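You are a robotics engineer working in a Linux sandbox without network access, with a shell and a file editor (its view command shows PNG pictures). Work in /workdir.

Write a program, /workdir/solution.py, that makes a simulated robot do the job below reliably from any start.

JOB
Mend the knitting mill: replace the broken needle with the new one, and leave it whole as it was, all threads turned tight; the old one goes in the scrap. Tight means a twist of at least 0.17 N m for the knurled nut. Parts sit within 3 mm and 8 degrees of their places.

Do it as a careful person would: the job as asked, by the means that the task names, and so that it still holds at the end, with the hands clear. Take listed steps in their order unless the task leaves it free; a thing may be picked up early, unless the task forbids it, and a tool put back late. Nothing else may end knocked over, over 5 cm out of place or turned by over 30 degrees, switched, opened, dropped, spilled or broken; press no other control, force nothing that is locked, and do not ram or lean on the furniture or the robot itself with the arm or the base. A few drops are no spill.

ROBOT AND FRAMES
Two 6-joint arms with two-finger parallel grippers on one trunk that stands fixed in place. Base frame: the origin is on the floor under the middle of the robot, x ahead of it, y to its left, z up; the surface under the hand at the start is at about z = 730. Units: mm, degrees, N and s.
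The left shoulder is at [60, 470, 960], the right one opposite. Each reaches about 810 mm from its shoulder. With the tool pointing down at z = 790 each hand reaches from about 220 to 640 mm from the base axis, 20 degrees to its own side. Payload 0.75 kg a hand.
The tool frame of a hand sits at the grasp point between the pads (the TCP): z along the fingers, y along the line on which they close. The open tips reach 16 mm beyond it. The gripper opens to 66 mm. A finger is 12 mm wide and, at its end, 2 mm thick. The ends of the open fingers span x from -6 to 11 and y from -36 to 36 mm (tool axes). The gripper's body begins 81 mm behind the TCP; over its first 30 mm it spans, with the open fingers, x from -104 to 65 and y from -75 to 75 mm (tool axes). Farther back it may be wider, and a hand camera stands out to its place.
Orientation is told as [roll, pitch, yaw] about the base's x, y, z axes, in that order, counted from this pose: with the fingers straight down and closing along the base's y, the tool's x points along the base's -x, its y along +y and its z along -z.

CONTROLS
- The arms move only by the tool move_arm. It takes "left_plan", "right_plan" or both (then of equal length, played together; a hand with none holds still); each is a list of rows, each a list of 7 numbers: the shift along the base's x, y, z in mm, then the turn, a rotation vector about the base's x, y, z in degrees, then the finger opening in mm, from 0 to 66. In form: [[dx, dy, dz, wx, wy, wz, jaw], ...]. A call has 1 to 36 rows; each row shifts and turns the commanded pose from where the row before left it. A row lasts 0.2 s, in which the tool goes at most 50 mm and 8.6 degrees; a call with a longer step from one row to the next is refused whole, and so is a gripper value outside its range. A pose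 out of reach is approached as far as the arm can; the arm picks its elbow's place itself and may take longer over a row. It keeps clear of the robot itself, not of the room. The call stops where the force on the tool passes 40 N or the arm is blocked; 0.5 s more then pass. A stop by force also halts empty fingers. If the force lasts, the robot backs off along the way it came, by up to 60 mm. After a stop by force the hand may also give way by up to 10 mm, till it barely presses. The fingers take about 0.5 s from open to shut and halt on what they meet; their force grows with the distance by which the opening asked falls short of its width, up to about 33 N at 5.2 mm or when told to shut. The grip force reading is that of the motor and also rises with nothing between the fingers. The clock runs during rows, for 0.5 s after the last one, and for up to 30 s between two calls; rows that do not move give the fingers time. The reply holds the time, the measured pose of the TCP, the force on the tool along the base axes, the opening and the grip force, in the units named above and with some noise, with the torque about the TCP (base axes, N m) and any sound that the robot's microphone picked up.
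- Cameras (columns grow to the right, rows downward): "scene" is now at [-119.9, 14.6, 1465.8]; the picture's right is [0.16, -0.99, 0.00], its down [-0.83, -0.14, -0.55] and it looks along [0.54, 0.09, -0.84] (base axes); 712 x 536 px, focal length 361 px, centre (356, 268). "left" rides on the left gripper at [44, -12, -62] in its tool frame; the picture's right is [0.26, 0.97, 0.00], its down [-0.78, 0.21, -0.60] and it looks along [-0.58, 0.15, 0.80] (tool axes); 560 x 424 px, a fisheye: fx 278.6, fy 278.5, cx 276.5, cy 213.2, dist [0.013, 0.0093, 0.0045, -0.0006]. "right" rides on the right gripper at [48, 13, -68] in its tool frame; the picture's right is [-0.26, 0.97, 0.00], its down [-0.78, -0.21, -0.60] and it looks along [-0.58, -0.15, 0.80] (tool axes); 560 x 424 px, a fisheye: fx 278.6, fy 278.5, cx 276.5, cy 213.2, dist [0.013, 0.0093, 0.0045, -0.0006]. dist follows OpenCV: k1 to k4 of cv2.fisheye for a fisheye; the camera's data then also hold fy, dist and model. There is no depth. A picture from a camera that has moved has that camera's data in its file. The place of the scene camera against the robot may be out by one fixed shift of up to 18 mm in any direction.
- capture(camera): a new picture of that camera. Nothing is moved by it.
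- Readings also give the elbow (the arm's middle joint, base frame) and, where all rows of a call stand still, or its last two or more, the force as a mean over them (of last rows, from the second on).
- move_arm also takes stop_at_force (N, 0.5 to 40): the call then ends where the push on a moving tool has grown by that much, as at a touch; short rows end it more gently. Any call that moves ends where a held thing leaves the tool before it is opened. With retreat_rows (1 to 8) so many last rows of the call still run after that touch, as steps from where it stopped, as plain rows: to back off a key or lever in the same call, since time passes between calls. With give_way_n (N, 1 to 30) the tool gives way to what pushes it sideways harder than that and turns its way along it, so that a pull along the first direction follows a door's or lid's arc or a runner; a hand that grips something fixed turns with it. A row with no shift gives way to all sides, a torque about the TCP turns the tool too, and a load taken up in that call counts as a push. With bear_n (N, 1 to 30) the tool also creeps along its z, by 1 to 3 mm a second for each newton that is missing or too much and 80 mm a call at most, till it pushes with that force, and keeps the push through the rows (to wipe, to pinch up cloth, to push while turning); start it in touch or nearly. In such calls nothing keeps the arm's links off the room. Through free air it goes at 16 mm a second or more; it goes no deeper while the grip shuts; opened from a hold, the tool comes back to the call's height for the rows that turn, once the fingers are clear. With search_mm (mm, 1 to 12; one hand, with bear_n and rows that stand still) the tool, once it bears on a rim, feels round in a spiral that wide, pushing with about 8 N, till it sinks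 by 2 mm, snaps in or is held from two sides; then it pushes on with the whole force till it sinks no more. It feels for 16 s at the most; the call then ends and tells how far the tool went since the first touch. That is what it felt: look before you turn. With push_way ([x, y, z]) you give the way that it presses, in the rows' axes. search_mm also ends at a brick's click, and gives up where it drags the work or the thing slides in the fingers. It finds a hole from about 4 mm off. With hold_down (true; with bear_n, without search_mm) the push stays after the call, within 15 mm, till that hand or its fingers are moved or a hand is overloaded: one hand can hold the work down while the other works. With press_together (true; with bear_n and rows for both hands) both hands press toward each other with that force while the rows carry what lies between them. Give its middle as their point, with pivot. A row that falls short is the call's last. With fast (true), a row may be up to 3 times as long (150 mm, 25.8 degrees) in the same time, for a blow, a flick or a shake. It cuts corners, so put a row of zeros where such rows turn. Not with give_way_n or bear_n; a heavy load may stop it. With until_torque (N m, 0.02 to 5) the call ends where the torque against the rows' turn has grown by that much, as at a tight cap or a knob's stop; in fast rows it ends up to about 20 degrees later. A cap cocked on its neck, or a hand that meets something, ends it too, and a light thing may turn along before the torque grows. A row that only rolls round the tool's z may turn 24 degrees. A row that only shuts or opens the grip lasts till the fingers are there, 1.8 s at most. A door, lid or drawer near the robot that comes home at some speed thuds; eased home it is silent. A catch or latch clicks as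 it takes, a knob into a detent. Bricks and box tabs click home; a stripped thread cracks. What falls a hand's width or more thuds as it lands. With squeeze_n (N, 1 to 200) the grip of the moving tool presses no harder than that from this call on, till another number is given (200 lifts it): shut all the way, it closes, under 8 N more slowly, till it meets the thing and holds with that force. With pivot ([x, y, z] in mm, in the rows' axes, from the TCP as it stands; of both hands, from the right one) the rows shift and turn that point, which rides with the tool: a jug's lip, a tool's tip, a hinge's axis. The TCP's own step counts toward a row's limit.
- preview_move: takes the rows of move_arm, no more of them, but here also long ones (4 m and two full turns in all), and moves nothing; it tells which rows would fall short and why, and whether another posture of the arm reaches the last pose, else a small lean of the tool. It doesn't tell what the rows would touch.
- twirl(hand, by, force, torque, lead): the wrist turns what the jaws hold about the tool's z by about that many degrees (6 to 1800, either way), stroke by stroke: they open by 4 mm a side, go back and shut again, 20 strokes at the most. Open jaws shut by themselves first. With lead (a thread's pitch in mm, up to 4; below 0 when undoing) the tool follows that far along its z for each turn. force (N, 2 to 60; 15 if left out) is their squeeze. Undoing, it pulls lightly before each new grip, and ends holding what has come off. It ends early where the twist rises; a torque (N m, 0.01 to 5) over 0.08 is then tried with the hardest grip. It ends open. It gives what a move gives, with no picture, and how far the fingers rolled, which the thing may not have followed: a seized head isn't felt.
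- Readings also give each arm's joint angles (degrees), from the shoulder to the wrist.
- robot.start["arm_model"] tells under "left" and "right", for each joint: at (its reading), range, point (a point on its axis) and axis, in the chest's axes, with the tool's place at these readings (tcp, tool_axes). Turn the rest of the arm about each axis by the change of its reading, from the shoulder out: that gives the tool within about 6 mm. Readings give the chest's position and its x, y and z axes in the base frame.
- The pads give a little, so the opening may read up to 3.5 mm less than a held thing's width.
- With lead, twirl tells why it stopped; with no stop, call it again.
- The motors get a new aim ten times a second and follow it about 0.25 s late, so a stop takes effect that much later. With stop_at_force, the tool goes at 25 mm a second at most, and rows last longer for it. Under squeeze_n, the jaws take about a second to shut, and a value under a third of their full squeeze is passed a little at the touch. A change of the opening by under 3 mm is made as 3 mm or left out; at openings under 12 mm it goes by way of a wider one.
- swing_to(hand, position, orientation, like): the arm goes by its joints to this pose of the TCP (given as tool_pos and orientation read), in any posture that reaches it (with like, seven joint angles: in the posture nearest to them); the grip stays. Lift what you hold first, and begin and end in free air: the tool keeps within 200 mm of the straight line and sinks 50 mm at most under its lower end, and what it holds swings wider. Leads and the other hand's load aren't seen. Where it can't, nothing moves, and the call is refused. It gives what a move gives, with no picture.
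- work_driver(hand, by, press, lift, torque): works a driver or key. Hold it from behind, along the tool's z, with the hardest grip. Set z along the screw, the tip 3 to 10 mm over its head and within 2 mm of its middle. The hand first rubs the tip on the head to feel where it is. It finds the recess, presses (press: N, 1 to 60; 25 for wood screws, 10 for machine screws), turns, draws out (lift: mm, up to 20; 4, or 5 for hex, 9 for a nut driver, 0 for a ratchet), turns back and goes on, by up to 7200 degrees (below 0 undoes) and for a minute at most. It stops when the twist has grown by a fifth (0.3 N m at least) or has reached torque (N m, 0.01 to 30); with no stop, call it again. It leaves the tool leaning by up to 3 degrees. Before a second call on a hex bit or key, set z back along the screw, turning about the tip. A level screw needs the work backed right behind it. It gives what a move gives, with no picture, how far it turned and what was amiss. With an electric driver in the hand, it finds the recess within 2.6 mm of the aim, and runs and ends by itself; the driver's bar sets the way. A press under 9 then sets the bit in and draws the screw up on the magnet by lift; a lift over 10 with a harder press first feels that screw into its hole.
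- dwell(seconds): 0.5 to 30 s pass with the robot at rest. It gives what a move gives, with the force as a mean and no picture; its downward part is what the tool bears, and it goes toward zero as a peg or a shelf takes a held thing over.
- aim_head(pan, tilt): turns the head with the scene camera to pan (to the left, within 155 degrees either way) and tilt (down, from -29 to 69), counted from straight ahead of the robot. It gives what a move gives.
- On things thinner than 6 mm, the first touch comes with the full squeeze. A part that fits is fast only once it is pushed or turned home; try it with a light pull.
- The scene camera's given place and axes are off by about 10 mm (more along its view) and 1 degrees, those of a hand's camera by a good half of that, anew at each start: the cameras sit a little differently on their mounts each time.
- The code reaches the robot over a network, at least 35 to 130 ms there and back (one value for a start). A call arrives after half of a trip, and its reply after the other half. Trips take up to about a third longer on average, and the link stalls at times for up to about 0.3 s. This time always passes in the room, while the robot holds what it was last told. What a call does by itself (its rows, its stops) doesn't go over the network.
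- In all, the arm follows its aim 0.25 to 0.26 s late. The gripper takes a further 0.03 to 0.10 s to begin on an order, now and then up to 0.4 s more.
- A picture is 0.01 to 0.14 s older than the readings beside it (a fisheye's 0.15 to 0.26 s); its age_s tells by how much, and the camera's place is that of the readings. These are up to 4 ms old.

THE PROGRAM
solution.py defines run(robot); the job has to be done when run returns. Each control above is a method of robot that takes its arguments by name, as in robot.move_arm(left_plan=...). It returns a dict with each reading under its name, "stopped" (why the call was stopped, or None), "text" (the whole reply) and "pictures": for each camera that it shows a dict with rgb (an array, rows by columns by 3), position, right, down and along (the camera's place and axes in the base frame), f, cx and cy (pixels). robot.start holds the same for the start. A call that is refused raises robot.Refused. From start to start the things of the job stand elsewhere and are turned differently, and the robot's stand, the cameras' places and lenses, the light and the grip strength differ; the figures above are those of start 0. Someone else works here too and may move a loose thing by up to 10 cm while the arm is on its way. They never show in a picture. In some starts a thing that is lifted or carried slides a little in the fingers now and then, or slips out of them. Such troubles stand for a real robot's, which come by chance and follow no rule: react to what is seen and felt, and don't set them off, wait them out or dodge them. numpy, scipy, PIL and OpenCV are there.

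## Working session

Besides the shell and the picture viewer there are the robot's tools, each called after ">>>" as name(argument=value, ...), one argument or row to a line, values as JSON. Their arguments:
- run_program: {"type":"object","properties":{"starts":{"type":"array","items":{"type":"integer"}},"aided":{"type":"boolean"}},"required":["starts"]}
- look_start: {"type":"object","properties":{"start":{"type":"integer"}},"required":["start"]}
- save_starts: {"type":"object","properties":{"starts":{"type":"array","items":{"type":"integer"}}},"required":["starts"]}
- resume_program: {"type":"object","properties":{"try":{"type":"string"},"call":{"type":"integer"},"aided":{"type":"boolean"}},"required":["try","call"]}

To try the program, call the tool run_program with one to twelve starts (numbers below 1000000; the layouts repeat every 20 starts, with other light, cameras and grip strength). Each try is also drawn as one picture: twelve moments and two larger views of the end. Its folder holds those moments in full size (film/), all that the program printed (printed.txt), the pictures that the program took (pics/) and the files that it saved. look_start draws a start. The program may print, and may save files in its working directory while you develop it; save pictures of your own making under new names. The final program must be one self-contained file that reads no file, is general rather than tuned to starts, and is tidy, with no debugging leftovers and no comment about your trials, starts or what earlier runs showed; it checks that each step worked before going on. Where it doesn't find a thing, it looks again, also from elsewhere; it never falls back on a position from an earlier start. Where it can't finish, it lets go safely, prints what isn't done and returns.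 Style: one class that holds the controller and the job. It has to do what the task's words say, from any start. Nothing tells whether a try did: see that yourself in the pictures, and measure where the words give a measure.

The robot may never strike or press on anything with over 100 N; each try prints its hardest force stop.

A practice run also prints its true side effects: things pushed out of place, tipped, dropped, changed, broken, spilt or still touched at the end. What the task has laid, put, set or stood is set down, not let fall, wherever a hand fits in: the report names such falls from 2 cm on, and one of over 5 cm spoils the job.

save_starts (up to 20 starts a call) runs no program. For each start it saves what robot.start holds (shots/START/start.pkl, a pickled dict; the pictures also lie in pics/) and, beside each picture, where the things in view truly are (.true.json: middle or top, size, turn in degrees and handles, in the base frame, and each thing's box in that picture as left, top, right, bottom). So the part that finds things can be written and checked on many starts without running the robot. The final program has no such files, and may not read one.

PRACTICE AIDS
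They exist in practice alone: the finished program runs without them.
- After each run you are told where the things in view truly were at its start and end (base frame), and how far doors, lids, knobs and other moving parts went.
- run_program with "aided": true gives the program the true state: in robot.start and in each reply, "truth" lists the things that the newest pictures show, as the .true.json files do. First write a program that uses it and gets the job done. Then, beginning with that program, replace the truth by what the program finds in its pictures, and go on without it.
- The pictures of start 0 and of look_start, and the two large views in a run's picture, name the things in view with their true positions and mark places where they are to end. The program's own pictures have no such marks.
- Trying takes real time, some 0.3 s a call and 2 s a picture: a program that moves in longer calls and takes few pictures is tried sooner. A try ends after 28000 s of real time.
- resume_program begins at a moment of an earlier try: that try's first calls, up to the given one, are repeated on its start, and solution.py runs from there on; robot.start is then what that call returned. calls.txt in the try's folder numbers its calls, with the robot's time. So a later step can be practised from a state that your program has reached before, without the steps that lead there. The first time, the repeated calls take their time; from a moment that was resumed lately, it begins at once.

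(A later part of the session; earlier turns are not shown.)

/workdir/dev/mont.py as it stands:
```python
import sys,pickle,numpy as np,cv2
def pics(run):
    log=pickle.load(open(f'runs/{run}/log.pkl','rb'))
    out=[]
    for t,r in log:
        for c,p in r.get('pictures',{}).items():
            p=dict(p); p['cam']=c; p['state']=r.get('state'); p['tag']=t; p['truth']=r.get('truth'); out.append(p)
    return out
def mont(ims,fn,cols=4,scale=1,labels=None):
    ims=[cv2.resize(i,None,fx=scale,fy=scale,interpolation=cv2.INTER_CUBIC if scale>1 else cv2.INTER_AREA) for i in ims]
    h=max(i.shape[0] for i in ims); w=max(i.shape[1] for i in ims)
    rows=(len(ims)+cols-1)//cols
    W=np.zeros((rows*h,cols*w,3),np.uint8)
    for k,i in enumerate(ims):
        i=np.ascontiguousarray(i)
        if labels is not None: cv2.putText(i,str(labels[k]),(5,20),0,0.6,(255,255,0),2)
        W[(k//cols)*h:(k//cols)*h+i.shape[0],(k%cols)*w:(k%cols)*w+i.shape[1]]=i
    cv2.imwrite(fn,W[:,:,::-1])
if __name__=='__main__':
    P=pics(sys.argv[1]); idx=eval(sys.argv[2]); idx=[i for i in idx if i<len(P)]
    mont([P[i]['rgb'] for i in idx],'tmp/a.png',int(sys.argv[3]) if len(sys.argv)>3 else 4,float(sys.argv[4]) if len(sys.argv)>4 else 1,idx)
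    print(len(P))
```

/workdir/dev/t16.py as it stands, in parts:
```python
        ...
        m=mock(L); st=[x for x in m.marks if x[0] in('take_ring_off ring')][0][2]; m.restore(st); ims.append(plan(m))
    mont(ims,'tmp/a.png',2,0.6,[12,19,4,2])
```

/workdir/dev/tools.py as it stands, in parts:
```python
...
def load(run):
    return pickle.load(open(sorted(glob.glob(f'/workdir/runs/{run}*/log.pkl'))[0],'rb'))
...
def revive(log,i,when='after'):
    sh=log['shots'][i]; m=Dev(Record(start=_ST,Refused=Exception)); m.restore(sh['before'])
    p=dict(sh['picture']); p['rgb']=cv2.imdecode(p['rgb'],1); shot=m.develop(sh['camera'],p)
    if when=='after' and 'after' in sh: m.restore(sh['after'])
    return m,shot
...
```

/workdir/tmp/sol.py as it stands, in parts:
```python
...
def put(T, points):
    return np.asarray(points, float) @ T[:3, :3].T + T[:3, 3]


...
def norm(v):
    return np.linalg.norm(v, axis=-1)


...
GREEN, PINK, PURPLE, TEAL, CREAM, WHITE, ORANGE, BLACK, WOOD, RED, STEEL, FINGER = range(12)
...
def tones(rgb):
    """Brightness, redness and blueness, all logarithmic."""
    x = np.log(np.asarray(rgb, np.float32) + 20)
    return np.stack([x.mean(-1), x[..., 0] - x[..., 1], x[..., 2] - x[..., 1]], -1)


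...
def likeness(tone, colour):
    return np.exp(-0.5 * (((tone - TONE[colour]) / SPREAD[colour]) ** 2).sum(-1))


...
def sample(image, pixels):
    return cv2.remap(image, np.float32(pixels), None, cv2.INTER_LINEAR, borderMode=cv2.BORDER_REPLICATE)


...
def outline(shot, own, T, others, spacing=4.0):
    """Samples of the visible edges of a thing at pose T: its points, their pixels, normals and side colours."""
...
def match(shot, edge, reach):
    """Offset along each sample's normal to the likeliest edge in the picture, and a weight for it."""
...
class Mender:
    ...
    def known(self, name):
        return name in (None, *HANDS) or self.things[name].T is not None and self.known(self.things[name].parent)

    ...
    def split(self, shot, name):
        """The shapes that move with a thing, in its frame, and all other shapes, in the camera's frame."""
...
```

```bash
cd /workdir && for s in 8 1; do echo == $s; cut -c1-170 runs/028_start$s/notes.txt; done
```

```text
== 8
  1    1 pic 0 left left True 0.91 0.63 [-3.3 -8.3  6.7  0.3 -0.1  0.1]
  2    3 pic 1 right right True 0.94 0.61 [-4.2  3.4  1.4 -0.5 -0.1 -0.5]
  9   11 pic 2 scene spot mill True [348.  13. 730.  -0.   0.  28.]
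  9   11 pic 2 scene spot tray True [476. 286. 730.  -0.  -0.  59.]
  9   11 pic 2 scene spot stand True [ 481. -184.  730.   -0.   -0.   92.]
 11   16 pic 3 left left True 0.77 0.56 [-0. -0. -0.  0.  0.  0.]
 11   16 pic 3 left mill True 0.76 0.64 [-16.   10.7  -1.7   1.1  -1.1  -1.7]
 13   20 pic 4 left left True 0.91 0.75 [-0.  0.  0.  0.  0.  0.]
 13   20 pic 4 left mill True 0.86 0.76 [-0.2  0.3 -0.   0.1 -0.1 -0. ]
 16   27 pic 5 right right True 0.83 0.76 [-0. -0. -0. -0. -0. -0.]
 16   28 pic 5 right mill True 0.83 0.69 [-11.6 -10.6  -0.3  -2.2  -0.3   2.2]
 18   32 pic 6 right right True 0.67 0.74 [-0.   0.   0.1 -0.   0.  -0. ]
 18   32 pic 6 right mill True 0.8 0.73 [-0.6 -0.2  0.2  0.1  0.1 -0.1]
 20   36 == mark survey old needle t 44.9
 22   43 pic 8 right mill True 0.69 0.56 [ 0.2  2.3  0.   0.1 -0.2  0.3]
 24   48   press right 0 [ 49.8 -47.6  94.8] [2.8, 1.0, 7.4]
 25   54   press right 11 [ 49.  -48.4  94.4] [6.0, 7.6, 30.0]
 25   54 grip left guide [  0.   0.  54.  13.  -0. 180.] [-46.  49.  54.  -8.  79. 108.]
 27   88 pic 9 left mill False 0.42 0.36 [-0. -0. -0. -0. -0.  0.]
 27   88 TROUBLE Trouble("the mill isn't where it was") ['turn_guide_aside', 'grip', 'grip', 'close_in', 'look']
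 27   88 == mark trouble t 64.4
 34  154 pic 10 scene mill True 0.87 0.81 [-0.3  0.   0.5 -0.   0.  -0. ]
 34  154 pic 10 scene tray True 0.82 0.99 [ 0.6 -0.3 -0.7  0.   0.1  0.1]
 34  154 pic 10 scene stand True 0.82 0.85 [-0.  -0.1 -0.2  0.  -0.   0.2]
 36  159 pic 11 left mill True 0.84 0.77 [ 0.4  0.3 -0.1  0.  -0.  -0. ]
 36  159 pic 11 left guide True 0.88 0.89 [ 0.1  0.1 -0.6  0.4 -0.1 -0.3]
 36  159 == mark recovered t 91.8
 39  169 pic 12 right mill True 0.69 0.54 [ 0.2  0.3 -0.2  0.  -0.  -0. ]
 41  174   press right 0 [ 49.  -47.5  95.2] [-2.9, -1.8, 7.3]
 42  181   press right 11 [ 46.7 -49.   94.6] [7.7, 8.5, 29.1]
 42  181 grip left guide [  0.   0.  54.  13.  -0. 180.] [-46.  49.  54.  -8.  80. 108.]
 44  219 pic 13 left mill False 0.43 0.36 [-0.  0. -0. -0.  0. -0.]
 44  219 TROUBLE Trouble("the mill isn't where it was") ['turn_guide_aside', 'grip', 'grip', 'close_in', 'look']
 44  219 == mark trouble t 116.8
 51  295 pic 14 scene mill True 0.87 0.76 [-0.2  0.   0.3 -0.  -0.   0. ]
 51  296 pic 14 scene tray True 0.9 0.99 [ 0.3 -0.2 -0.4  0.   0.1 -0.1]
 51  296 pic 14 scene stand True 0.8 0.85 [-0.  -0.1 -0.2  0.  -0.   0.1]
 53  300 pic 15 left mill True 0.81 0.74 [-0.2 -0.1  0.  -0.   0.   0. ]
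 53  300 pic 15 left guide True 0.9 0.86 [ 0.1  0.   0.2 -0.  -0.2 -0.1]
 53  300 == mark recovered t 144.4
 56  310 pic 16 right mill True 0.68 0.7 [-0.2 -0.1 -0.2  0.   0.   0.1]
 59  315   press right 0 [ 49.3 -48.   94.8] [-3.4, -4.6, 5.8]
 60  322   press right 11 [ 48.5 -47.8  94. ] [5.9, 8.3, 25.8]
 60  322 grip left guide [  0.   0.  54.  13.  -0. 180.] [-47.  49.  54.  -7.  80. 108.]
 62  359 pic 17 left mill False 0.42 0.36 [-0.  0.  0. -0.  0. -0.]
 62  359 TROUBLE Trouble("the mill isn't where it was") ['turn_guide_aside', 'grip', 'grip', 'close_in', 'look']
 62  359 == mark trouble t 169.7
 69  440 pic 18 scene mill True 0.89 0.75 [-0.3  0.   0.3 -0.   0.  -0.1]
 69  440 pic 18 scene tray True 0.84 0.99 [ 0.2 -0.1 -0.3  0.   0.  -0. ]
 69  440 pic 18 scene stand True 0.8 0.85 [-0.  -0.1 -0.1  0.  -0.   0.1]
 71  444 pic 19 left mill True 0.84 0.76 [ 0.2 -0.3  0.  -0.  -0.  -0. ]
 71  444 pic 19 left guide True 0.85 0.86 [ 0.1 -0.1 -0.  -0.1 -0.  -0.2]
 71  444 == mark recovered t 196.4
 74  457 pic 20 right mill True 0.69 0.56 [ 0.4  0.2  0.4  0.  -0.1 -0.1]
 76  462   press right 0 [ 50.7 -47.7  95. ] [2.6, 0.5, 6.9]
 77  469   press right 11 [ 49.5 -48.8  94.6] [12.6, 11.8, 28.1]
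 77  469 grip left guide [  0.   0.  54.  13.  -0. 180.] [-47.  49.  54.  -7.  80. 108.]
 79  510 pic 21 left mill False 0.42 0.34 [-0.  0.  0.  0.  0.  0.]
 79  510 TROUBLE Trouble("the mill isn't where it was") ['turn_guide_aside', 'grip', 'grip', 'close_in', 'look']
 79  510 == mark trouble t 221.4
 86  591 pic 22 scene mill True 0.83 0.79 [-0.2 -0.   0.2  0.   0.   0. ]
 86  591 pic 22 scene tray True 0.87 0.99 [ 0.2 -0.1 -0.2  0.   0.  -0. ]
 86  591 pic 22 scene stand True 0.8 0.85 [-0.  -0.1 -0.1  0.  -0.   0.1]
 88  595 pic 23 left mill True 0.84 0.74 [-0.4  0.4 -0.   0.   0.   0.1]
 88  596 pic 23 left guide True 0.9 0.87 [ 0.1 -0.  -0.3 -0.   0.1  0.2]
 88  596 == mark recovered t 249.1
 91  608 pic 24 right mill True 0.69 0.59 [-0.  -0.3 -0.1 -0.  -0.  -0. ]
 93  613   press right 0 [ 51.4 -48.8  95. ] [-6.9, -4.7, 6.2]
 94  620   press right 11 [ 50.2 -49.6  94.6] [0.0, 0.2, 29.1]
 94  620 grip left guide [  0.   0.  54.  13.  -0. 180.] [-47.  49.  54.  -8.  80. 108.]
 96  657 pic 25 left mill False 0.43 0.36 [ 0.  0. -0.  0. -0. -0.]
 96  657 TROUBLE Trouble("the mill isn't where it was") ['turn_guide_aside', 'grip', 'grip', 'close_in', 'look']
 96  657 == mark trouble t 274.1
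 96  657 == mark turn_guide_aside guide t 274.1
== 1
  1    1 pic 0 left left True 0.93 0.61 [2.7 5.4 4.7 0.5 0.6 0. ]
  2    2 pic 1 right right True 0.98 0.59 [-3.9  4.1  2.7  0.5  0.   0.3]
  9   12 pic 2 scene spot mill True [347.  40. 730.  -0.   0. -18.]
  9   12 pic 2 scene spot tray True [490. 279. 730.   0.   0. 112.]
  9   12 pic 2 scene spot stand True [ 488. -212.  730.    0.    0.   54.]
 11   16 pic 3 left left True 0.9 0.65 [ 0.  -0.1 -0.2 -0.   0.  -0.1]
 11   17 pic 3 left mill True 0.81 0.7 [-18.1  19.7   1.7   1.1   1.8  -3.1]
 13   21 pic 4 left left True 0.96 0.93 [-0.1  0.1  0.2  0.   0.   0. ]
 13   21 pic 4 left mill True 0.82 0.77 [-0.3 -0.7 -0.2 -0.1  0.  -0.1]
 16   28 pic 5 right right True 0.85 0.78 [-0.  0.  0.  0.  0. -0.]
 16   29 pic 5 right mill True 0.82 0.77 [-17.5 -17.9  -0.7  -1.8   3.9   0.5]
 18   33 pic 6 right right True 0.7 0.72 [-0.1  0.   0.1  0.  -0.   0. ]
 18   33 pic 6 right mill True 0.8 0.79 [ 0.4  1.3  0.1  0.3  0.  -0. ]
 20   37 == mark survey old needle t 43.4
 22   45 pic 8 right mill True 0.62 0.51 [-3.   4.1  2.4  0.5  0.5  0.7]
 24   48   press right 0 [ 60.3 -33.7  94.9] [-9.3, -8.5, 7.1]
 25   54   press right 11 [ 59.7 -34.1  94.6] [-0.9, 0.0, 26.2]
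 25   54 grip left guide [  0.   0.  54.   0. -24.   0.] [-55.  42.  71.  19.  50. -48.]
 27   76 pic 9 left mill True 0.77 0.71 [ 1.  -1.9 -0.3 -0.2  0.  -0.1]
 34  117   draw -0.0 [-0.2  0.3 -0.   0.1  0.2  0.1] [1.5, 1.1, -15.6] 14.8
 35  123   ! move_arm ['t: 70.7', 'heard: pop']
 35  123   draw -2.0 [ 0.3 -0.4  8.5  0.1 -0.  -0.1] [-2.1, 4.0, -11.1] 14.8
 36  127   draw -0.0 [-0.4 -0.8 19.3 -0.1  0.   0.1] [-0.1, 1.6, -8.8] 14.8
 37  132   draw -0.0 [-0.5 -0.7 29.7 -0.1 -0.   0.1] [0.1, 0.5, -9.1] 14.8
 39  139   press right 0 [ 56.6 -34.2 120.3] [10.6, 6.9, -8.1]
 42  153 pic 10 left mill True 0.51 0.32 [-0.9  1.6 -0.6 -0.   0.  -0.6]
 42  153 pic 10 left guide True 0.71 0.54 [-0.1  0.  -0.6  0.4 -0.1  0.2]
 44  157 pic 11 left mill True 0.49 0.28 [-0.  -0.   0.  -0.1  0.  -0. ]
 44  157 pic 11 left guide True 0.66 0.48 [-0. -0. -0. -0. -0.  0.]
 46  160 sink guide (15, 2, 20) [-0.2 -0.2 24.2 -0.1  0.   0.1]
 47  161   sink 0.0 [ 0.   1.1 18.1  0.1  0.  -0.1] [4.6, -3.0, 5.8]
 48  164   sink 0.0 [ 0.   1.4 17.8  0.1 -0.1  0.1] [-6.5, 4.7, 6.7]
 49  167   sink 2.0 [-0.8 -0.5  9.5 -0.   0.3 -0.3] [0.3, 0.7, 4.4]
 49  167 sink guide (1, 2, 20) [-0.8 -0.5  9.5 -0.   0.3 -0.3]
 50  172   sink 0.0 [-0.7 -0.4  4.9 -0.1  0.2  0. ] [4.6, -4.4, 4.9]
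 51  176   sink 0.0 [-0.5 -0.3  1.  -0.1  0.1  0.1] [5.0, -3.9, 5.4]
 55  185 pic 12 left mill True 0.51 0.35 [ 0.  -0.  -0.2 -0.   0.   0. ]
 55  185 pic 12 left guide True 0.71 0.6 [-0.4 -0.1  1.2  0.  -0.5 -0.1]
 55  185 == mark turn_guide_aside guide t 103.1
 57  189 pic 13 left mill True 0.74 0.56 [ 1.6  0.1  0.4  0.  -0.1  0.1]
 61  196 pic 14 left mill True 0.48 0.35 [ 0.3 -0.4  0.5 -0.1 -0.1  0. ]
 64  214   roll -165 q -164.7 torque -0.08 [-0.35, -0.23, -0.05] 21.3 33.8 at [  1.   93.9 115.4]
 67  220 pic 15 left mill True 0.5 0.36 [ 0.1 -0.2  0.1 -0.  -0.  -0.2]
 70  240   roll -165 q -164.5 torque -0.13 [0.3, 0.05, -0.04] 21.3 32.7 at [ -0.2  94.6 116.9]
 73  246 pic 16 left mill True 0.5 0.34 [ 0.9  0.7 -0.  -0.   0.   1.1]
 78  267   roll -165 q -164.7 torque -0.08 [0.12, 0.42, -0.05] 21.3 33.1 at [  0.3  94.7 115.2]
 81  274 pic 17 left mill True 0.5 0.36 [-0.4  0.2 -0.  -0.   0.  -0.2]
 84  293   roll -165 q -164.4 torque -0.15 [0.08, -0.35, -0.11] 21.5 33.0 at [ -1.8  96.1 117.1]
 87  300 pic 18 left mill True 0.52 0.35 [ 0.1  1.4  0.  -0.  -0.   0.6]
 91  319   roll -165 q -164.7 torque -0.09 [-0.01, 0.05, -0.1] 21.5 33.0 at [ -0.1  94.4 118.2]
 94  324 pic 19 left mill True 0.5 0.37 [-0.1  0.  -0.  -0.  -0.   0. ]
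 97  340   roll -165 q -165.0 torque -0.05 [0.18, 0.56, -0.02] 21.5 32.7 at [  1.   93.7 121.2]
100  347 pic 20 left mill True 0.55 0.41 [ 0.1  0.2 -0.  -0.   0.   0. ]
105  369   roll -165 q -164.5 torque -0.14 [-0.14, -0.17, -0.06] 21.7 32.7 at [ -1.2  95.3 119.3]
106  372   draw -0.0 [ 0.5 -1.   6.2  0.2  0.1  0.2] [-0.8, 1.2, -9.0] 21.7
107  374   draw -0.0 [ 1.1 -2.2 18.2 -0.   0.1 -0.1] [0.2, 1.4, -8.3] 21.7
110  382 pic 21 left left nut True 0.74 0.41 [-0.2  0.  -0.   0.  -0.1 -0. ]
111  384 sink left nut (-2, 0) [ 0.8 -0.4  6.8  0.1 -0.1 -0. ]
112  386   sink 0.0 [-0.1  0.   0.3 -0.  -0.2  0.2] [2.4, -3.6, 5.3]
113  387   sink 0.0 [ 2.2  0.4 -0.6  0.  -0.3  0.1] [-9.1, 9.0, 10.3]
117  393 pic 22 left left nut True 0.52 0.6 [ 2.4  1.2  0.1  0.  -0.1  0. ]
117  393 == mark undo_nut left nut t 223.2
120  402 pic 23 right mill True 0.78 0.74 [ 1.9  1.2  0.7  0.1 -0.1  1.1]
124  407 pic 24 right mill True 0.64 0.42 [-0.1  0.3  0.   0.   0.1 -0. ]
127  425   roll -165 q -164.7 torque -0.09 [-0.1, 0.13, 0.0] 21.7 33.0 at [  1.8 -93.5 114.7]
130  431 pic 25 right mill True 0.7 0.49 [ 0.1 -0.   0.   0.   0.1  0.6]
133  449   roll -165 q -164.6 torque -0.12 [0.49, -0.09, -0.14] 21.7 32.8 at [ -0.4 -95.  114. ]
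136  455 pic 26 right mill True 0.72 0.47 [ 0.4 -0.   0.   0.   0.  -0.4]
140  474   roll -165 q -164.8 torque -0.05 [-0.19, 0.0, 0.06] 21.7 32.5 at [  0.  -94.3 116.2]
143  480 pic 27 right mill True 0.7 0.45 [-0.1 -0.2  0.1  0.   0.  -0.1]
146  497   roll -165 q -164.4 torque -0.14 [-0.48, 0.29, -0.05] 21.5 33.0 at [  0.7 -94.  116.7]
149  503 pic 28 right mill True 0.72 0.5 [ 0.2 -0.3 -0.1  0.  -0.   0.1]
152  522   roll -165 q -164.5 torque -0.12 [-0.16, 0.14, -0.05] 21.5 33.1 at [  1.7 -93.5 119. ]
155  529 pic 29 right mill True 0.73 0.51 [ 0.3 -0.   0.   0.   0.   0.4]
158  545   roll -165 q -164.6 torque -0.1 [-0.69, 0.15, 0.0] 21.3 33.4 at [  0.3 -93.9 119.1]
161  552 pic 30 right mill True 0.72 0.53 [ 0.  0. -0.  0.  0.  0.]
165  570   roll -165 q -164.8 torque -0.07 [0.15, -0.08, -0.07] 21.3 32.8 at [  0.6 -94.7 120. ]
166  572   draw -0.0 [ 0.2  0.6  6.4 -0.3  0.1  0. ] [-1.9, -2.0, -8.7] 21.3
167  573   draw -0.0 [ 0.5  0.6 18.7 -0.1  0.  -0.2] [0.8, 0.6, -8.8] 21.3
170  582 pic 31 right right nut True 0.95 0.26 [-0.2 -0.2  0.2  0.1  0.   0. ]
171  583 sink right nut (-2, 0) [ 1.1 -0.8  7.   0.1  0.  -0.3]
172  585   sink 0.0 [ 0.4 -0.2  0.5  0.3  0.2 -0.2] [-8.6, -9.7, 5.3]
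173  587   sink 0.0 [ 0.2  0.6 -0.5  0.3  0.2 -0. ] [-11.5, -12.7, 9.1]
177  592 pic 32 right right nut True 0.72 0.37 [-0.1  0.2 -0.   0.   0.  -0. ]
177  592 == mark undo_nut right nut t 343.0
177  592 grip left ring [ 57.  48.  28.  -0.  -0. -50.] [-47.  41.  69.  -0.  70.  18.]
180  603 pic 33 left mill True 0.73 0.54 [-0.2  1.  -0.3  0.   0.1 -0.3]
187  617   draw -0.0 [ 0.8 -1.5  6.5  0.2  0.2 -0.1] [-5.0, 5.3, -7.9] 4.9
188  620   draw -0.0 [ 2.  -2.6 18.   0.2  0.2  0.1] [8.1, -7.7, -5.4] 4.9
189  623   draw -0.0 [ 2.5 -2.3 26.3  0.1  0.   0.2] [-0.8, 1.7, -8.9] 4.9
190  627   draw -0.0 [ 3.  -3.1 35.3  0.  -0.   0.2] [-0.9, 1.3, -8.5] 4.9
191  630   draw -0.0 [ 3.  -3.  44.5  0.1  0.   0.3] [-1.3, 0.3, -9.9] 4.9
194  639 pic 34 left ring True 0.69 0.42 [-0.6  0.2  1.4  0.4  2.  -0.1]
195  641 sink ring (-2, 0) [ 0.9 -0.7  8.3 -0.1  0.1  0.1]
196  642   sink 0.0 [ 2.  -0.4  1.5  0.  -0.4  0.2] [4.5, 0.3, 6.7]
197  644   sink 0.0 [ 2.3 -0.1 -1.4  0.1 -0.5  0.1] [4.1, -1.5, 8.6]
201  649 pic 35 left ring True 0.69 0.48 [-0.6  0.1 -0.6  0.  -0.   0.1]
201  649 == mark take_ring_off ring t 384.8
201  651 grip left old needle [  0.   0.  58.  37.  -0. 176.] [-59.  20. 113.  13.  25. -24.]
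203  657 pic 36 left mill True 0.58 0.42 [ 0.4 -1.1  0.8 -0.2 -0.1 -0.1]
212  669   draw -0.0 [0.2 0.3 4.4 0.2 0.1 0.1] [-1.0, 2.0, -9.8] 4.2
213  670   draw -0.0 [ 0.3  0.8 16.6  0.1  0.   0.2] [-0.6, 1.2, -10.2] 4.2
214  672   draw -0.0 [-0.5  0.7 29.9 -0.  -0.  -0.3] [-1.1, 1.1, -9.8] 4.2
215  673   draw -0.0 [-2.  -1.  42.3  0.  -0.1 -0.2] [-0.5, 0.8, -10.1] 4.2
218  685 pic 37 left tray True 0.99 0.74 [ 2.6 -0.3  1.  -0.   0.1 -0.2]
218  685 pic 37 left old needle True 0.67 0.38 [-0.3 -0.1  0.4  0.1 -0.4 -0.1]
219  687 sink old needle (-2, 0) [ 7.   0.5  4.3  0.1  0.  -0. ]
220  689   sink 0.0 [1.1 0.8 1.2 0.  0.1 0.1] [-12.2, 1.4, 6.2]
221  691   sink 0.0 [-1.1  1.1  0.4  0.2  0.  -0.3] [1.3, 1.7, 6.2]
222  692   sink 0.0 [-0.9  2.2 -0.1  0.3  0.  -0.5] [-13.1, 3.6, 9.9]
226  698 == mark scrap_needle old needle t 425.6
229  707 pic 39 right stand True 1.0 1.07 [-1.1  1.8 -0.7  0.1  0.1  7.7]
229  707 grip right new needle [ -0.   1.  60. -13. -13. -89.] [  27.   48.   67.   14.   75. -130.]
231  713 pic 40 right stand True 0.95 0.77 [-0.2  0.3 -1.   0.   0.   0.1]
236  720   draw -0.0 [-1.1 -0.2  3.5 -0.1  0.3 -0.1] [-2.6, -1.8, -8.3] 7.0
237  722   draw -0.0 [-1.4 -0.2 12.5  0.   0.3 -0.2] [1.0, -0.8, -8.1] 7.0
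238  723   draw -0.0 [-1.9 -0.4 20.8 -0.   0.3  0.1] [-1.7, -1.5, -9.0] 7.0
239  725   draw -0.0 [-2.4 -0.8 29.9  0.1  0.3  0.1] [0.3, 0.4, -7.9] 7.0
240  726   draw -0.0 [-2.7 -1.2 38.9  0.   0.2  0.1] [-3.1, -1.1, -8.1] 7.0
243  739 pic 41 right mill True 0.75 0.59 [ 1.8 -0.   1.6  0.2 -0.2  0.1]
243  739 pic 41 right new needle True 0.67 0.6 [-0.5 -0.1 -0.2  0.   0.9 -0.1]
245  743 pic 42 right mill True 0.73 0.54 [-0.1 -0.2 -0.  -0.  -0.  -0. ]
245  743 pic 42 right new needle True 0.73 0.48 [-0.2 -0.1  0.  -0.   0.2 -0.1]
250  752 sink new needle (22, 2, 28) [ 0.5 -0.4 31.1 -0.  -0.1  0.1]
251  754   sink 0.0 [ 0.9 -1.3 27.1 -0.3 -0.1  0.1] [2.7, 4.5, 8.0]
252  757   sink 0.0 [ 0.9 -1.9 26.5 -0.5 -0.   0.2] [-5.4, -13.9, 5.9]
253  761   sink 2.0 [-0.4  2.5 14.4  1.   0.2 -0. ] [-8.5, -16.2, 0.7]
253  761 sink new needle (1, 4, 28) [-0.4  2.5 14.4  1.   0.2 -0. ]
254  764   sink 0.0 [ 0.2  1.7  6.4  0.1  0.  -0. ] [13.0, 27.8, -2.6]
255  767   sink 0.0 [ 0.8  1.5  5.2 -0.1  0.2 -0.1] [3.2, 4.0, 8.2]
256  770   sink 2.0 [ 0.7  1.3  3.4 -0.1 -0.  -0.1] [3.3, 7.5, 9.4]
257  773   sink 2.0 [ 0.1  1.3  0.8  0.1 -0.2 -0.1] [-10.9, -23.0, 6.7]
261  783 pic 43 right mill True 0.71 0.52 [ 0.   0.3  0.4  0.1 -0.   0. ]
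261  783 pic 43 right new needle True 0.98 0.54 [-0.  -0.   0.3 -0.1  0.  -0.1]
261  783 == mark fit_needle new needle t 483.9
261  783 grip left ring [ 57.  48.  28.  -0.  -0. -50.] [ -7.  23. 125.  -0.  32.  58.]
264  790 pic 44 left ring True 0.7 0.49 [-0.5  0.2 -0.9  0.1  0.1 -0.1]
269  795   draw -0.0 [-1.5  0.8  3.1 -0.1  0.4  0.3] [10.2, -2.1, -10.2] 4.9
270  797   draw -2.0 [-0.5  1.3  8.   0.  -0.1  0.1] [11.4, -0.8, -9.2] 4.9
271  798   draw -0.0 [-1.9  1.4 16.4  0.   0.3  0. ] [-1.8, -0.1, -10.7] 4.9
274  806 pic 45 left mill True 0.57 0.38 [-1.3  1.2  0.4 -0.   0.1 -0. ]
274  806 pic 45 left ring True 0.76 0.67 [-0.  -0.1  0.   0.5  1.2 -0.1]
278  813 pic 46 left mill True 0.53 0.39 [-0.1 -0.2  0.2 -0.  -0.  -0. ]
278  813 pic 46 left ring True 0.69 0.63 [-0.   0.  -0.1  0.1 -0.1  0. ]
282  819 sink ring (7, 2, 15) [-0.5  0.4 18.6  0.1  0.2  0.1]
283  821   sink 0.0 [ 0.  -1.1 12.9 -0.1  0.1  0.1] [-5.1, 5.8, 1.9]
284  823   sink 0.0 [ 1.  -1.   9.6 -0.2 -0.   0.1] [2.9, -2.4, 4.4]
285  825   sink 0.0 [ 0.9 -1.2  7.6 -0.1  0.   0.1] [0.3, 0.2, 5.1]
285  825 sink ring (1, 4, 15) [ 0.9 -1.2  7.6 -0.1  0.   0.1]
286  828   sink 0.0 [ 1.3 -1.2  6.  -0.2 -0.2  0.1] [2.9, -0.2, 9.2]
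287  830   sink 0.0 [ 1.  -1.   1.1  0.   0.1  0.1] [-3.0, 4.1, 4.0]
291  840 pic 47 left mill True 0.68 0.53 [-0.  -0.   0.1 -0.1 -0.  -0. ]
291  840 pic 47 left ring True 0.78 0.71 [ 0.3 -0.3  0.3  0.2  0.1 -0.1]
291  840 == mark fit_ring ring t 529.1
291  840 grip left left nut [ 0.  0. 24.  0. -0.  0.] [-46.  26. 121.  -0.  34.  11.]
293  843 pic 48 left left nut False 0.32 0.53 [-0. -0. -0.  0.  0. -0.]
293  843 TROUBLE Trouble("the left nut isn't where it was") ['do_up_nut', 'fetch', 'pick_up', 'grip', 'grip', 'close_in', 'look']
293  843 == mark trouble t 533.6
295  846 pic 49 scene mill True 0.78 0.77 [ 0.1  0.   1.1 -0.1  0.2  0.1]
295  847 pic 49 scene tray True 0.65 0.86 [-0.1 -0.1 -0.1  0.   0.  -0. ]
295  847 pic 49 scene stand True 0.75 0.95 [-0.6  0.3  0.   0.   0.  -0. ]
297  850 pic 50 left spot left nut True [307. 218. 750.   0. 180.  -0.]
299  853 pic 51 left spot left nut True [307. 217. 750.   4. 180.  -0.]
299  853 == mark recovered t 543.4
299  853 TROUBLE Trouble('no hand can carry the left nut') ['do_up_nut', 'fetch']
299  853 == mark trouble t 543.4
301  857 pic 52 scene mill True 0.82 0.77 [-0.1 -0.   0.3 -0.   0.   0.1]
301  857 pic 52 scene tray True 0.65 0.84 [-0.1 -0.1 -0.1  0.   0.  -0. ]
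301  857 pic 52 scene stand True 0.81 0.96 [-0.1  0.  -0.1  0.  -0.  -0. ]
303  860 pic 53 left spot left nut True [306. 217. 750.  -2. 180.   0.]
305  863 pic 54 left spot left nut True [306. 217. 750.  -2. 180.   0.]
305  863 == mark recovered t 553.5
305  863 TROUBLE Trouble('no hand can carry the left nut') ['do_up_nut', 'fetch']
305  863 == mark trouble t 553.5
307  866 pic 55 scene mill True 0.77 0.75 [-0.1 -0.   0.2 -0.   0.   0. ]
307  866 pic 55 scene tray True 0.65 0.84 [-0.1 -0.1 -0.   0.   0.  -0. ]
307  866 pic 55 scene stand True 0.78 0.97 [-0.   0.  -0.1  0.  -0.   0. ]
309  870 pic 56 left spot left nut True [306. 217. 750.   0. 180.  -0.]
311  873 pic 57 left spot left nut True [307. 217. 750.  -4. 180.   0.]
311  873 == mark recovered t 563.5
311  873 TROUBLE Trouble('no hand can carry the left nut') ['do_up_nut', 'fetch']
311  873 == mark trouble t 563.5
313  877 pic 58 scene mill True 0.8 0.8 [-0.1 -0.   0.2 -0.   0.   0. ]
313  877 pic 58 scene tray True 0.63 0.84 [-0.  -0.1 -0.   0.   0.   0. ]
313  877 pic 58 scene stand True 0.78 0.97 [-0.   0.  -0.1  0.  -0.  -0. ]
315  880 pic 59 left spot left nut True [306. 217. 750.   8. 180.  -0.]
317  884 pic 60 left spot left nut True [307. 217. 750.  -1. 180.   0.]
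317  884 == mark recovered t 573.5
317  884 TROUBLE Trouble('no hand can carry the left nut') ['do_up_nut', 'fetch']
317  884 == mark trouble t 573.5
317  884 == mark do_up_nut left nut t 573.5
```

```bash
cd /workdir && cat > dev/g.py <<'E'
from tools import *
# g.py "[(run,idx,name),...]" cols scale
N="GREEN PINK PURPLE TEAL CREAM WHITE ORANGE BLACK WOOD RED STEEL FINGER".split()
ims=[]; logs={}
for run,i,name in eval(sys.argv[1]):
    log=logs.get(run) or load(run); logs[run]=log
    m,shot=revive(log,i,'before'); T=[f for f in log['shots'][i]['fits'] if f[0]==name][0][1]
    if not m.known(name): m,shot=revive(log,i)
    own,others=m.split(shot,name); e=outline(shot,own,T,others,3.); off,w=match(shot,e,2.5)
    good=(w>0.2)&(np.abs(off)<0.8+0.2*shot.lens['f']/norm(put(T,e.points))); b=e.a!=e.b
    sc=float(sys.argv[3]); im=cv2.resize(shot.rgb.clip(0,255).astype(np.uint8),None,fx=sc,fy=sc,interpolation=cv2.INTER_CUBIC)
    for p,g in zip(e.pixels[b],good[b]):
        q=(p+.5)*sc-.5; cv2.circle(im,(int(q[0]*16),int(q[1]*16)),14,(0,255,255) if g else (255,0,0),-1,cv2.LINE_AA,4)
    if len(sys.argv)>4:
        c=(e.pixels.min(0)+e.pixels.max(0))/2*sc; im=cv2.getRectSubPix(im,(int(sys.argv[4]),)*2,tuple(float(round(x)) for x in c))
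    ims.append(im); pr=np.minimum(e.a,e.b)*12+np.maximum(e.a,e.b)
    print(run,i,name,round(good[b].mean(),2),m.gains[shot.camera],' '.join('%s-%s %d/%d'%(N[p//12],N[p%12],good[pr==p].sum(),(pr==p).sum()) for p in np.unique(pr[b]) if (pr==p).sum()>5))
mont(ims,'tmp/a.png',int(sys.argv[2]),1,list(range(len(ims))))
E
grep -h "False" runs/028_*/notes.txt | cut -c1-90; for s in 1 2 5 8; do echo $s; awk '$3=="pic" && $0!~/spot/' runs/028_start$s/notes.txt | awk '{for(i=6;i<=9;i++) if($i=="True"||$i=="False"){ if($(i+1)<0.5) printf "%s:%s:%s:%s/%s ",$4,$6,$i,$(i+1),$(i+2)}}'; echo; done
python dev/g.py "[('028_start8',9,'mill'),('028_start1',11,'mill')]" 2 1.6
```

```text
293  843 pic 48 left left nut False 0.32 0.53 [-0. -0. -0.  0.  0. -0.]
189  625 pic 35 right ring False 0.44 0.4 [ 0. -0.  0. -0. -0. -0.]
218  691 pic 40 left old needle False 0.43 0.56 [ 0.  0.  0.  0. -0. -0.]
250  766 pic 46 right new needle False 0.39 0.26 [-0.  0.  0. -0. -0. -0.]
283  835 pic 53 right mill False 0.43 0.37 [ 0.  0. -0. -0.  0.  0.]
412 1164 pic 74 right mill False 0.4 0.31 [ 0. -0. -0. -0. -0.  0.]
425 1186 pic 78 right mill False 0.4 0.31 [-0.  0. -0.  0.  0. -0.]
438 1208 pic 82 right mill False 0.41 0.31 [-0.  0. -0.  0.  0. -0.]
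451 1230 pic 86 right mill False 0.39 0.31 [-0.  0. -0.  0.  0. -0.]
464 1253 pic 90 right mill False 0.4 0.31 [-0.  0. -0. -0.  0.  0.]
117  373 pic 22 left left nut False 0.38 0.72 [-0.  0. -0. -0. -0. -0.]
367 1069 pic 67 left mill False 0.44 0.31 [-0. -0. -0.  0.  0. -0.]
379 1088 pic 71 left mill False 0.44 0.3 [0. 0. 0. 0. 0. 0.]
391 1108 pic 75 left mill False 0.41 0.3 [ 0. -0.  0. -0. -0. -0.]
403 1130 pic 79 left mill False 0.41 0.29 [-0. -0. -0.  0.  0.  0.]
 27   88 pic 9 left mill False 0.42 0.36 [-0. -0. -0. -0. -0.  0.]
 44  219 pic 13 left mill False 0.43 0.36 [-0.  0. -0. -0.  0. -0.]
 62  359 pic 17 left mill False 0.42 0.36 [-0.  0.  0. -0.  0. -0.]
 79  510 pic 21 left mill False 0.42 0.34 [-0.  0.  0.  0.  0.  0.]
 96  657 pic 25 left mill False 0.43 0.36 [ 0.  0. -0.  0. -0. -0.]
1
11:mill:True:0.49/0.28 14:mill:True:0.48/0.35 48:left:False:0.32/0.53 
2
25:mill:True:0.49/0.35 35:ring:False:0.44/0.4 40:old:False:0.43/0.56 46:new:False:0.39/0.26 48:new:True:0.48/0.28 53:mill:False:0.43/0.37 74:mill:False:0.4/0.31 78:mill:False:0.4/0.31 82:mill:False:0.41/0.31 86:mill:False:0.39/0.31 90:mill:False:0.4/0.31 
5
11:guide:True:0.45/0.52 22:left:False:0.38/0.72 45:mill:True:0.49/0.24 46:mill:True:0.25/0.24 50:mill:True:0.49/0.39 67:mill:False:0.44/0.31 71:mill:False:0.44/0.3 75:mill:False:0.41/0.3 79:mill:False:0.41/0.29 
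8
9:mill:False:0.42/0.36 13:mill:False:0.43/0.36 17:mill:False:0.42/0.36 21:mill:False:0.42/0.34 25:mill:False:0.43/0.36 
028_start8 9 mill 0.42 [1.16 1.29 1.28] GREEN-PINK 23/47 GREEN-PURPLE 0/87 GREEN-WHITE 26/39 GREEN-ORANGE 10/13 PINK-PURPLE 36/69 PINK-TEAL 24/33 PINK-CREAM 11/13 PINK-WHITE 39/64 PINK-ORANGE 0/17 PURPLE-TEAL 11/68 PURPLE-CREAM 0/18 TEAL-CREAM 21/31 CREAM-WHITE 60/108 CREAM-ORANGE 2/7
028_start1 11 mill 0.48 [0.99 1.16 1.21] GREEN-PINK 84/117 GREEN-PURPLE 16/70 GREEN-WHITE 23/51 GREEN-BLACK 12/13 PINK-PURPLE 0/45 PINK-CREAM 23/30 PINK-WHITE 101/162 PURPLE-CREAM 0/30 CREAM-WHITE 70/171 WHITE-BLACK 9/9
```

View /workdir/tmp/a.png

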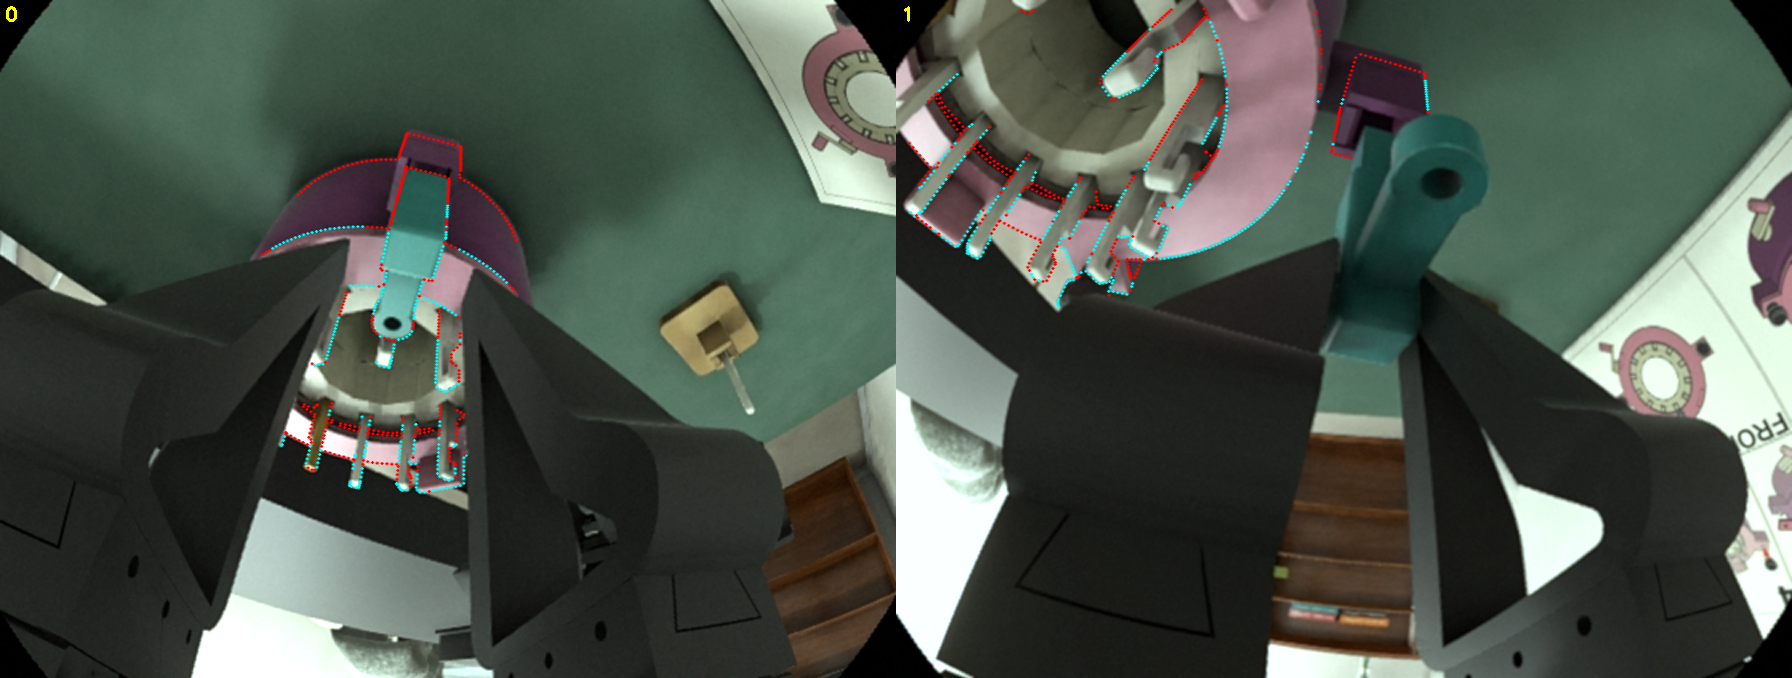

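```bash
cd /workdir && cat > dev/t30.py <<'E'
from tools import *
log=load('028_start8'); i=9; name='mill'
m,shot=revive(log,i,'before'); T=[f for f in log['shots'][i]['fits'] if f[0]==name][0][1]
own,others=m.split(shot,name); e=outline(shot,own,T,others,3.); off,w=match(shot,e,2.5)
for pa,pb in ((GREEN,PURPLE),(PURPLE,TEAL),(PINK,ORANGE),(CREAM,WHITE),(PINK,PURPLE)):
  k=np.flatnonzero(((e.a==pa)&(e.b==pb))|((e.a==pb)&(e.b==pa)))
  for j in k[::max(1,len(k)//7)]:
    A=sample(shot.rgb,(e.pixels[j]-2*e.normal[j])[None,None])[0,0]; B=sample(shot.rgb,(e.pixels[j]+2*e.normal[j])[None,None])[0,0]
    print(e.a[j],e.b[j],A.round(),B.round(),likeness(tones(A),e.a[j]).round(2),likeness(tones(B),e.b[j]).round(2),off[j].round(1),w[j].round(2))
E
python dev/t30.py
```

```text
2 0 [64. 44. 60.] [28. 24. 26.] 0.07 0.0 1.0 0.15
2 0 [57. 42. 53.] [34. 34. 34.] 0.02 0.02 1.4 0.0
2 0 [69. 54. 65.] [54. 57. 55.] 0.02 0.09 2.1 0.0
2 0 [60. 45. 55.] [34. 34. 32.] 0.02 0.04 1.5 0.0
0 2 [69. 57. 64.] [71. 48. 65.] 0.0 0.07 2.2 0.0
2 0 [69. 48. 63.] [38. 48. 40.] 0.05 0.45 0.3 0.15
0 2 [26. 32. 27.] [68. 45. 61.] 0.2 0.07 -0.2 0.19
0 2 [42. 53. 45.] [74. 57. 69.] 0.52 0.02 -0.6 0.13
2 3 [54. 35. 50.] [69. 77. 82.] 0.07 0.02 0.6 0.0
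3 2 [ 57. 113. 103.] [42. 29. 37.] 0.49 0.02 0.1 0.26
3 2 [44. 92. 83.] [47. 35. 45.] 0.49 0.02 0.4 0.24
3 2 [44. 92. 82.] [44. 35. 43.] 0.44 0.01 0.1 0.14
3 2 [37. 66. 61.] [54. 43. 53.] 0.19 0.01 0.6 0.0
2 3 [88. 87. 95.] [36. 87. 77.] 0.0 0.52 -0.2 0.0
2 3 [82. 78. 89.] [39. 88. 79.] 0.0 0.52 0.0 0.0
2 3 [95. 80. 97.] [42. 80. 73.] 0.01 0.31 0.0 0.0
6 1 [44. 36. 25.] [43. 29. 25.] 0.01 0.0 1.3 0.0
1 6 [283. 286. 285.] [180. 171. 146.] 0.0 0.01 0.2 0.0
1 6 [282. 284. 284.] [112.  93.  54.] 0.0 0.21 0.1 0.0
1 6 [98. 89. 86.] [82. 68. 37.] 0.02 0.15 -1.0 0.0
1 6 [287. 290. 286.] [145. 133. 102.] 0.0 0.04 0.6 0.0
6 1 [102.  83.  43.] [241. 236. 234.] 0.27 0.01 -0.3 0.17
6 1 [99. 86. 41.] [42. 34. 27.] 0.25 0.0 0.2 0.0
6 1 [87. 72. 39.] [279. 276. 276.] 0.17 0.01 -0.4 0.0
6 1 [99. 82. 43.] [277. 269. 272.] 0.23 0.01 -0.3 0.13
4 5 [78. 82. 63.] [244. 269. 247.] 0.36 0.4 0.2 0.94
5 4 [111. 115. 100.] [68. 73. 54.] 0.29 0.18 0.3 0.45
5 4 [115. 117. 103.] [71. 74. 56.] 0.39 0.3 -0.3 0.74
4 5 [61. 62. 53.] [92. 99. 83.] 0.33 0.12 -0.3 0.45
4 5 [49. 50. 45.] [48. 50. 43.] 0.2 0.02 -2.0 0.0
4 5 [192. 209. 185.] [91. 94. 82.] 0.47 0.18 -1.5 0.0
4 5 [87. 91. 72.] [151. 160. 142.] 0.41 0.5 0.6 1.0
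4 5 [139. 148. 127.] [168. 179. 160.] 0.66 0.56 0.3 1.0
2 1 [35. 28. 25.] [55. 41. 40.] 0.0 0.02 1.0 0.0
2 1 [22. 14. 15.] [49. 42. 40.] 0.0 0.0 0.7 0.0
2 1 [35. 31. 26.] [51. 42. 40.] 0.0 0.01 0.9 0.0
1 2 [98. 73. 78.] [56. 32. 49.] 0.22 0.15 -0.2 0.33
1 2 [117.  88.  93.] [67. 38. 59.] 0.27 0.18 -0.4 0.39
1 2 [124.  96. 100.] [67. 44. 61.] 0.23 0.07 -0.3 0.28
1 2 [124.  96.  99.] [70. 44. 62.] 0.22 0.11 0.0 0.33
1 2 [104.  79.  83.] [53. 33. 46.] 0.21 0.07 -0.2 0.26
```

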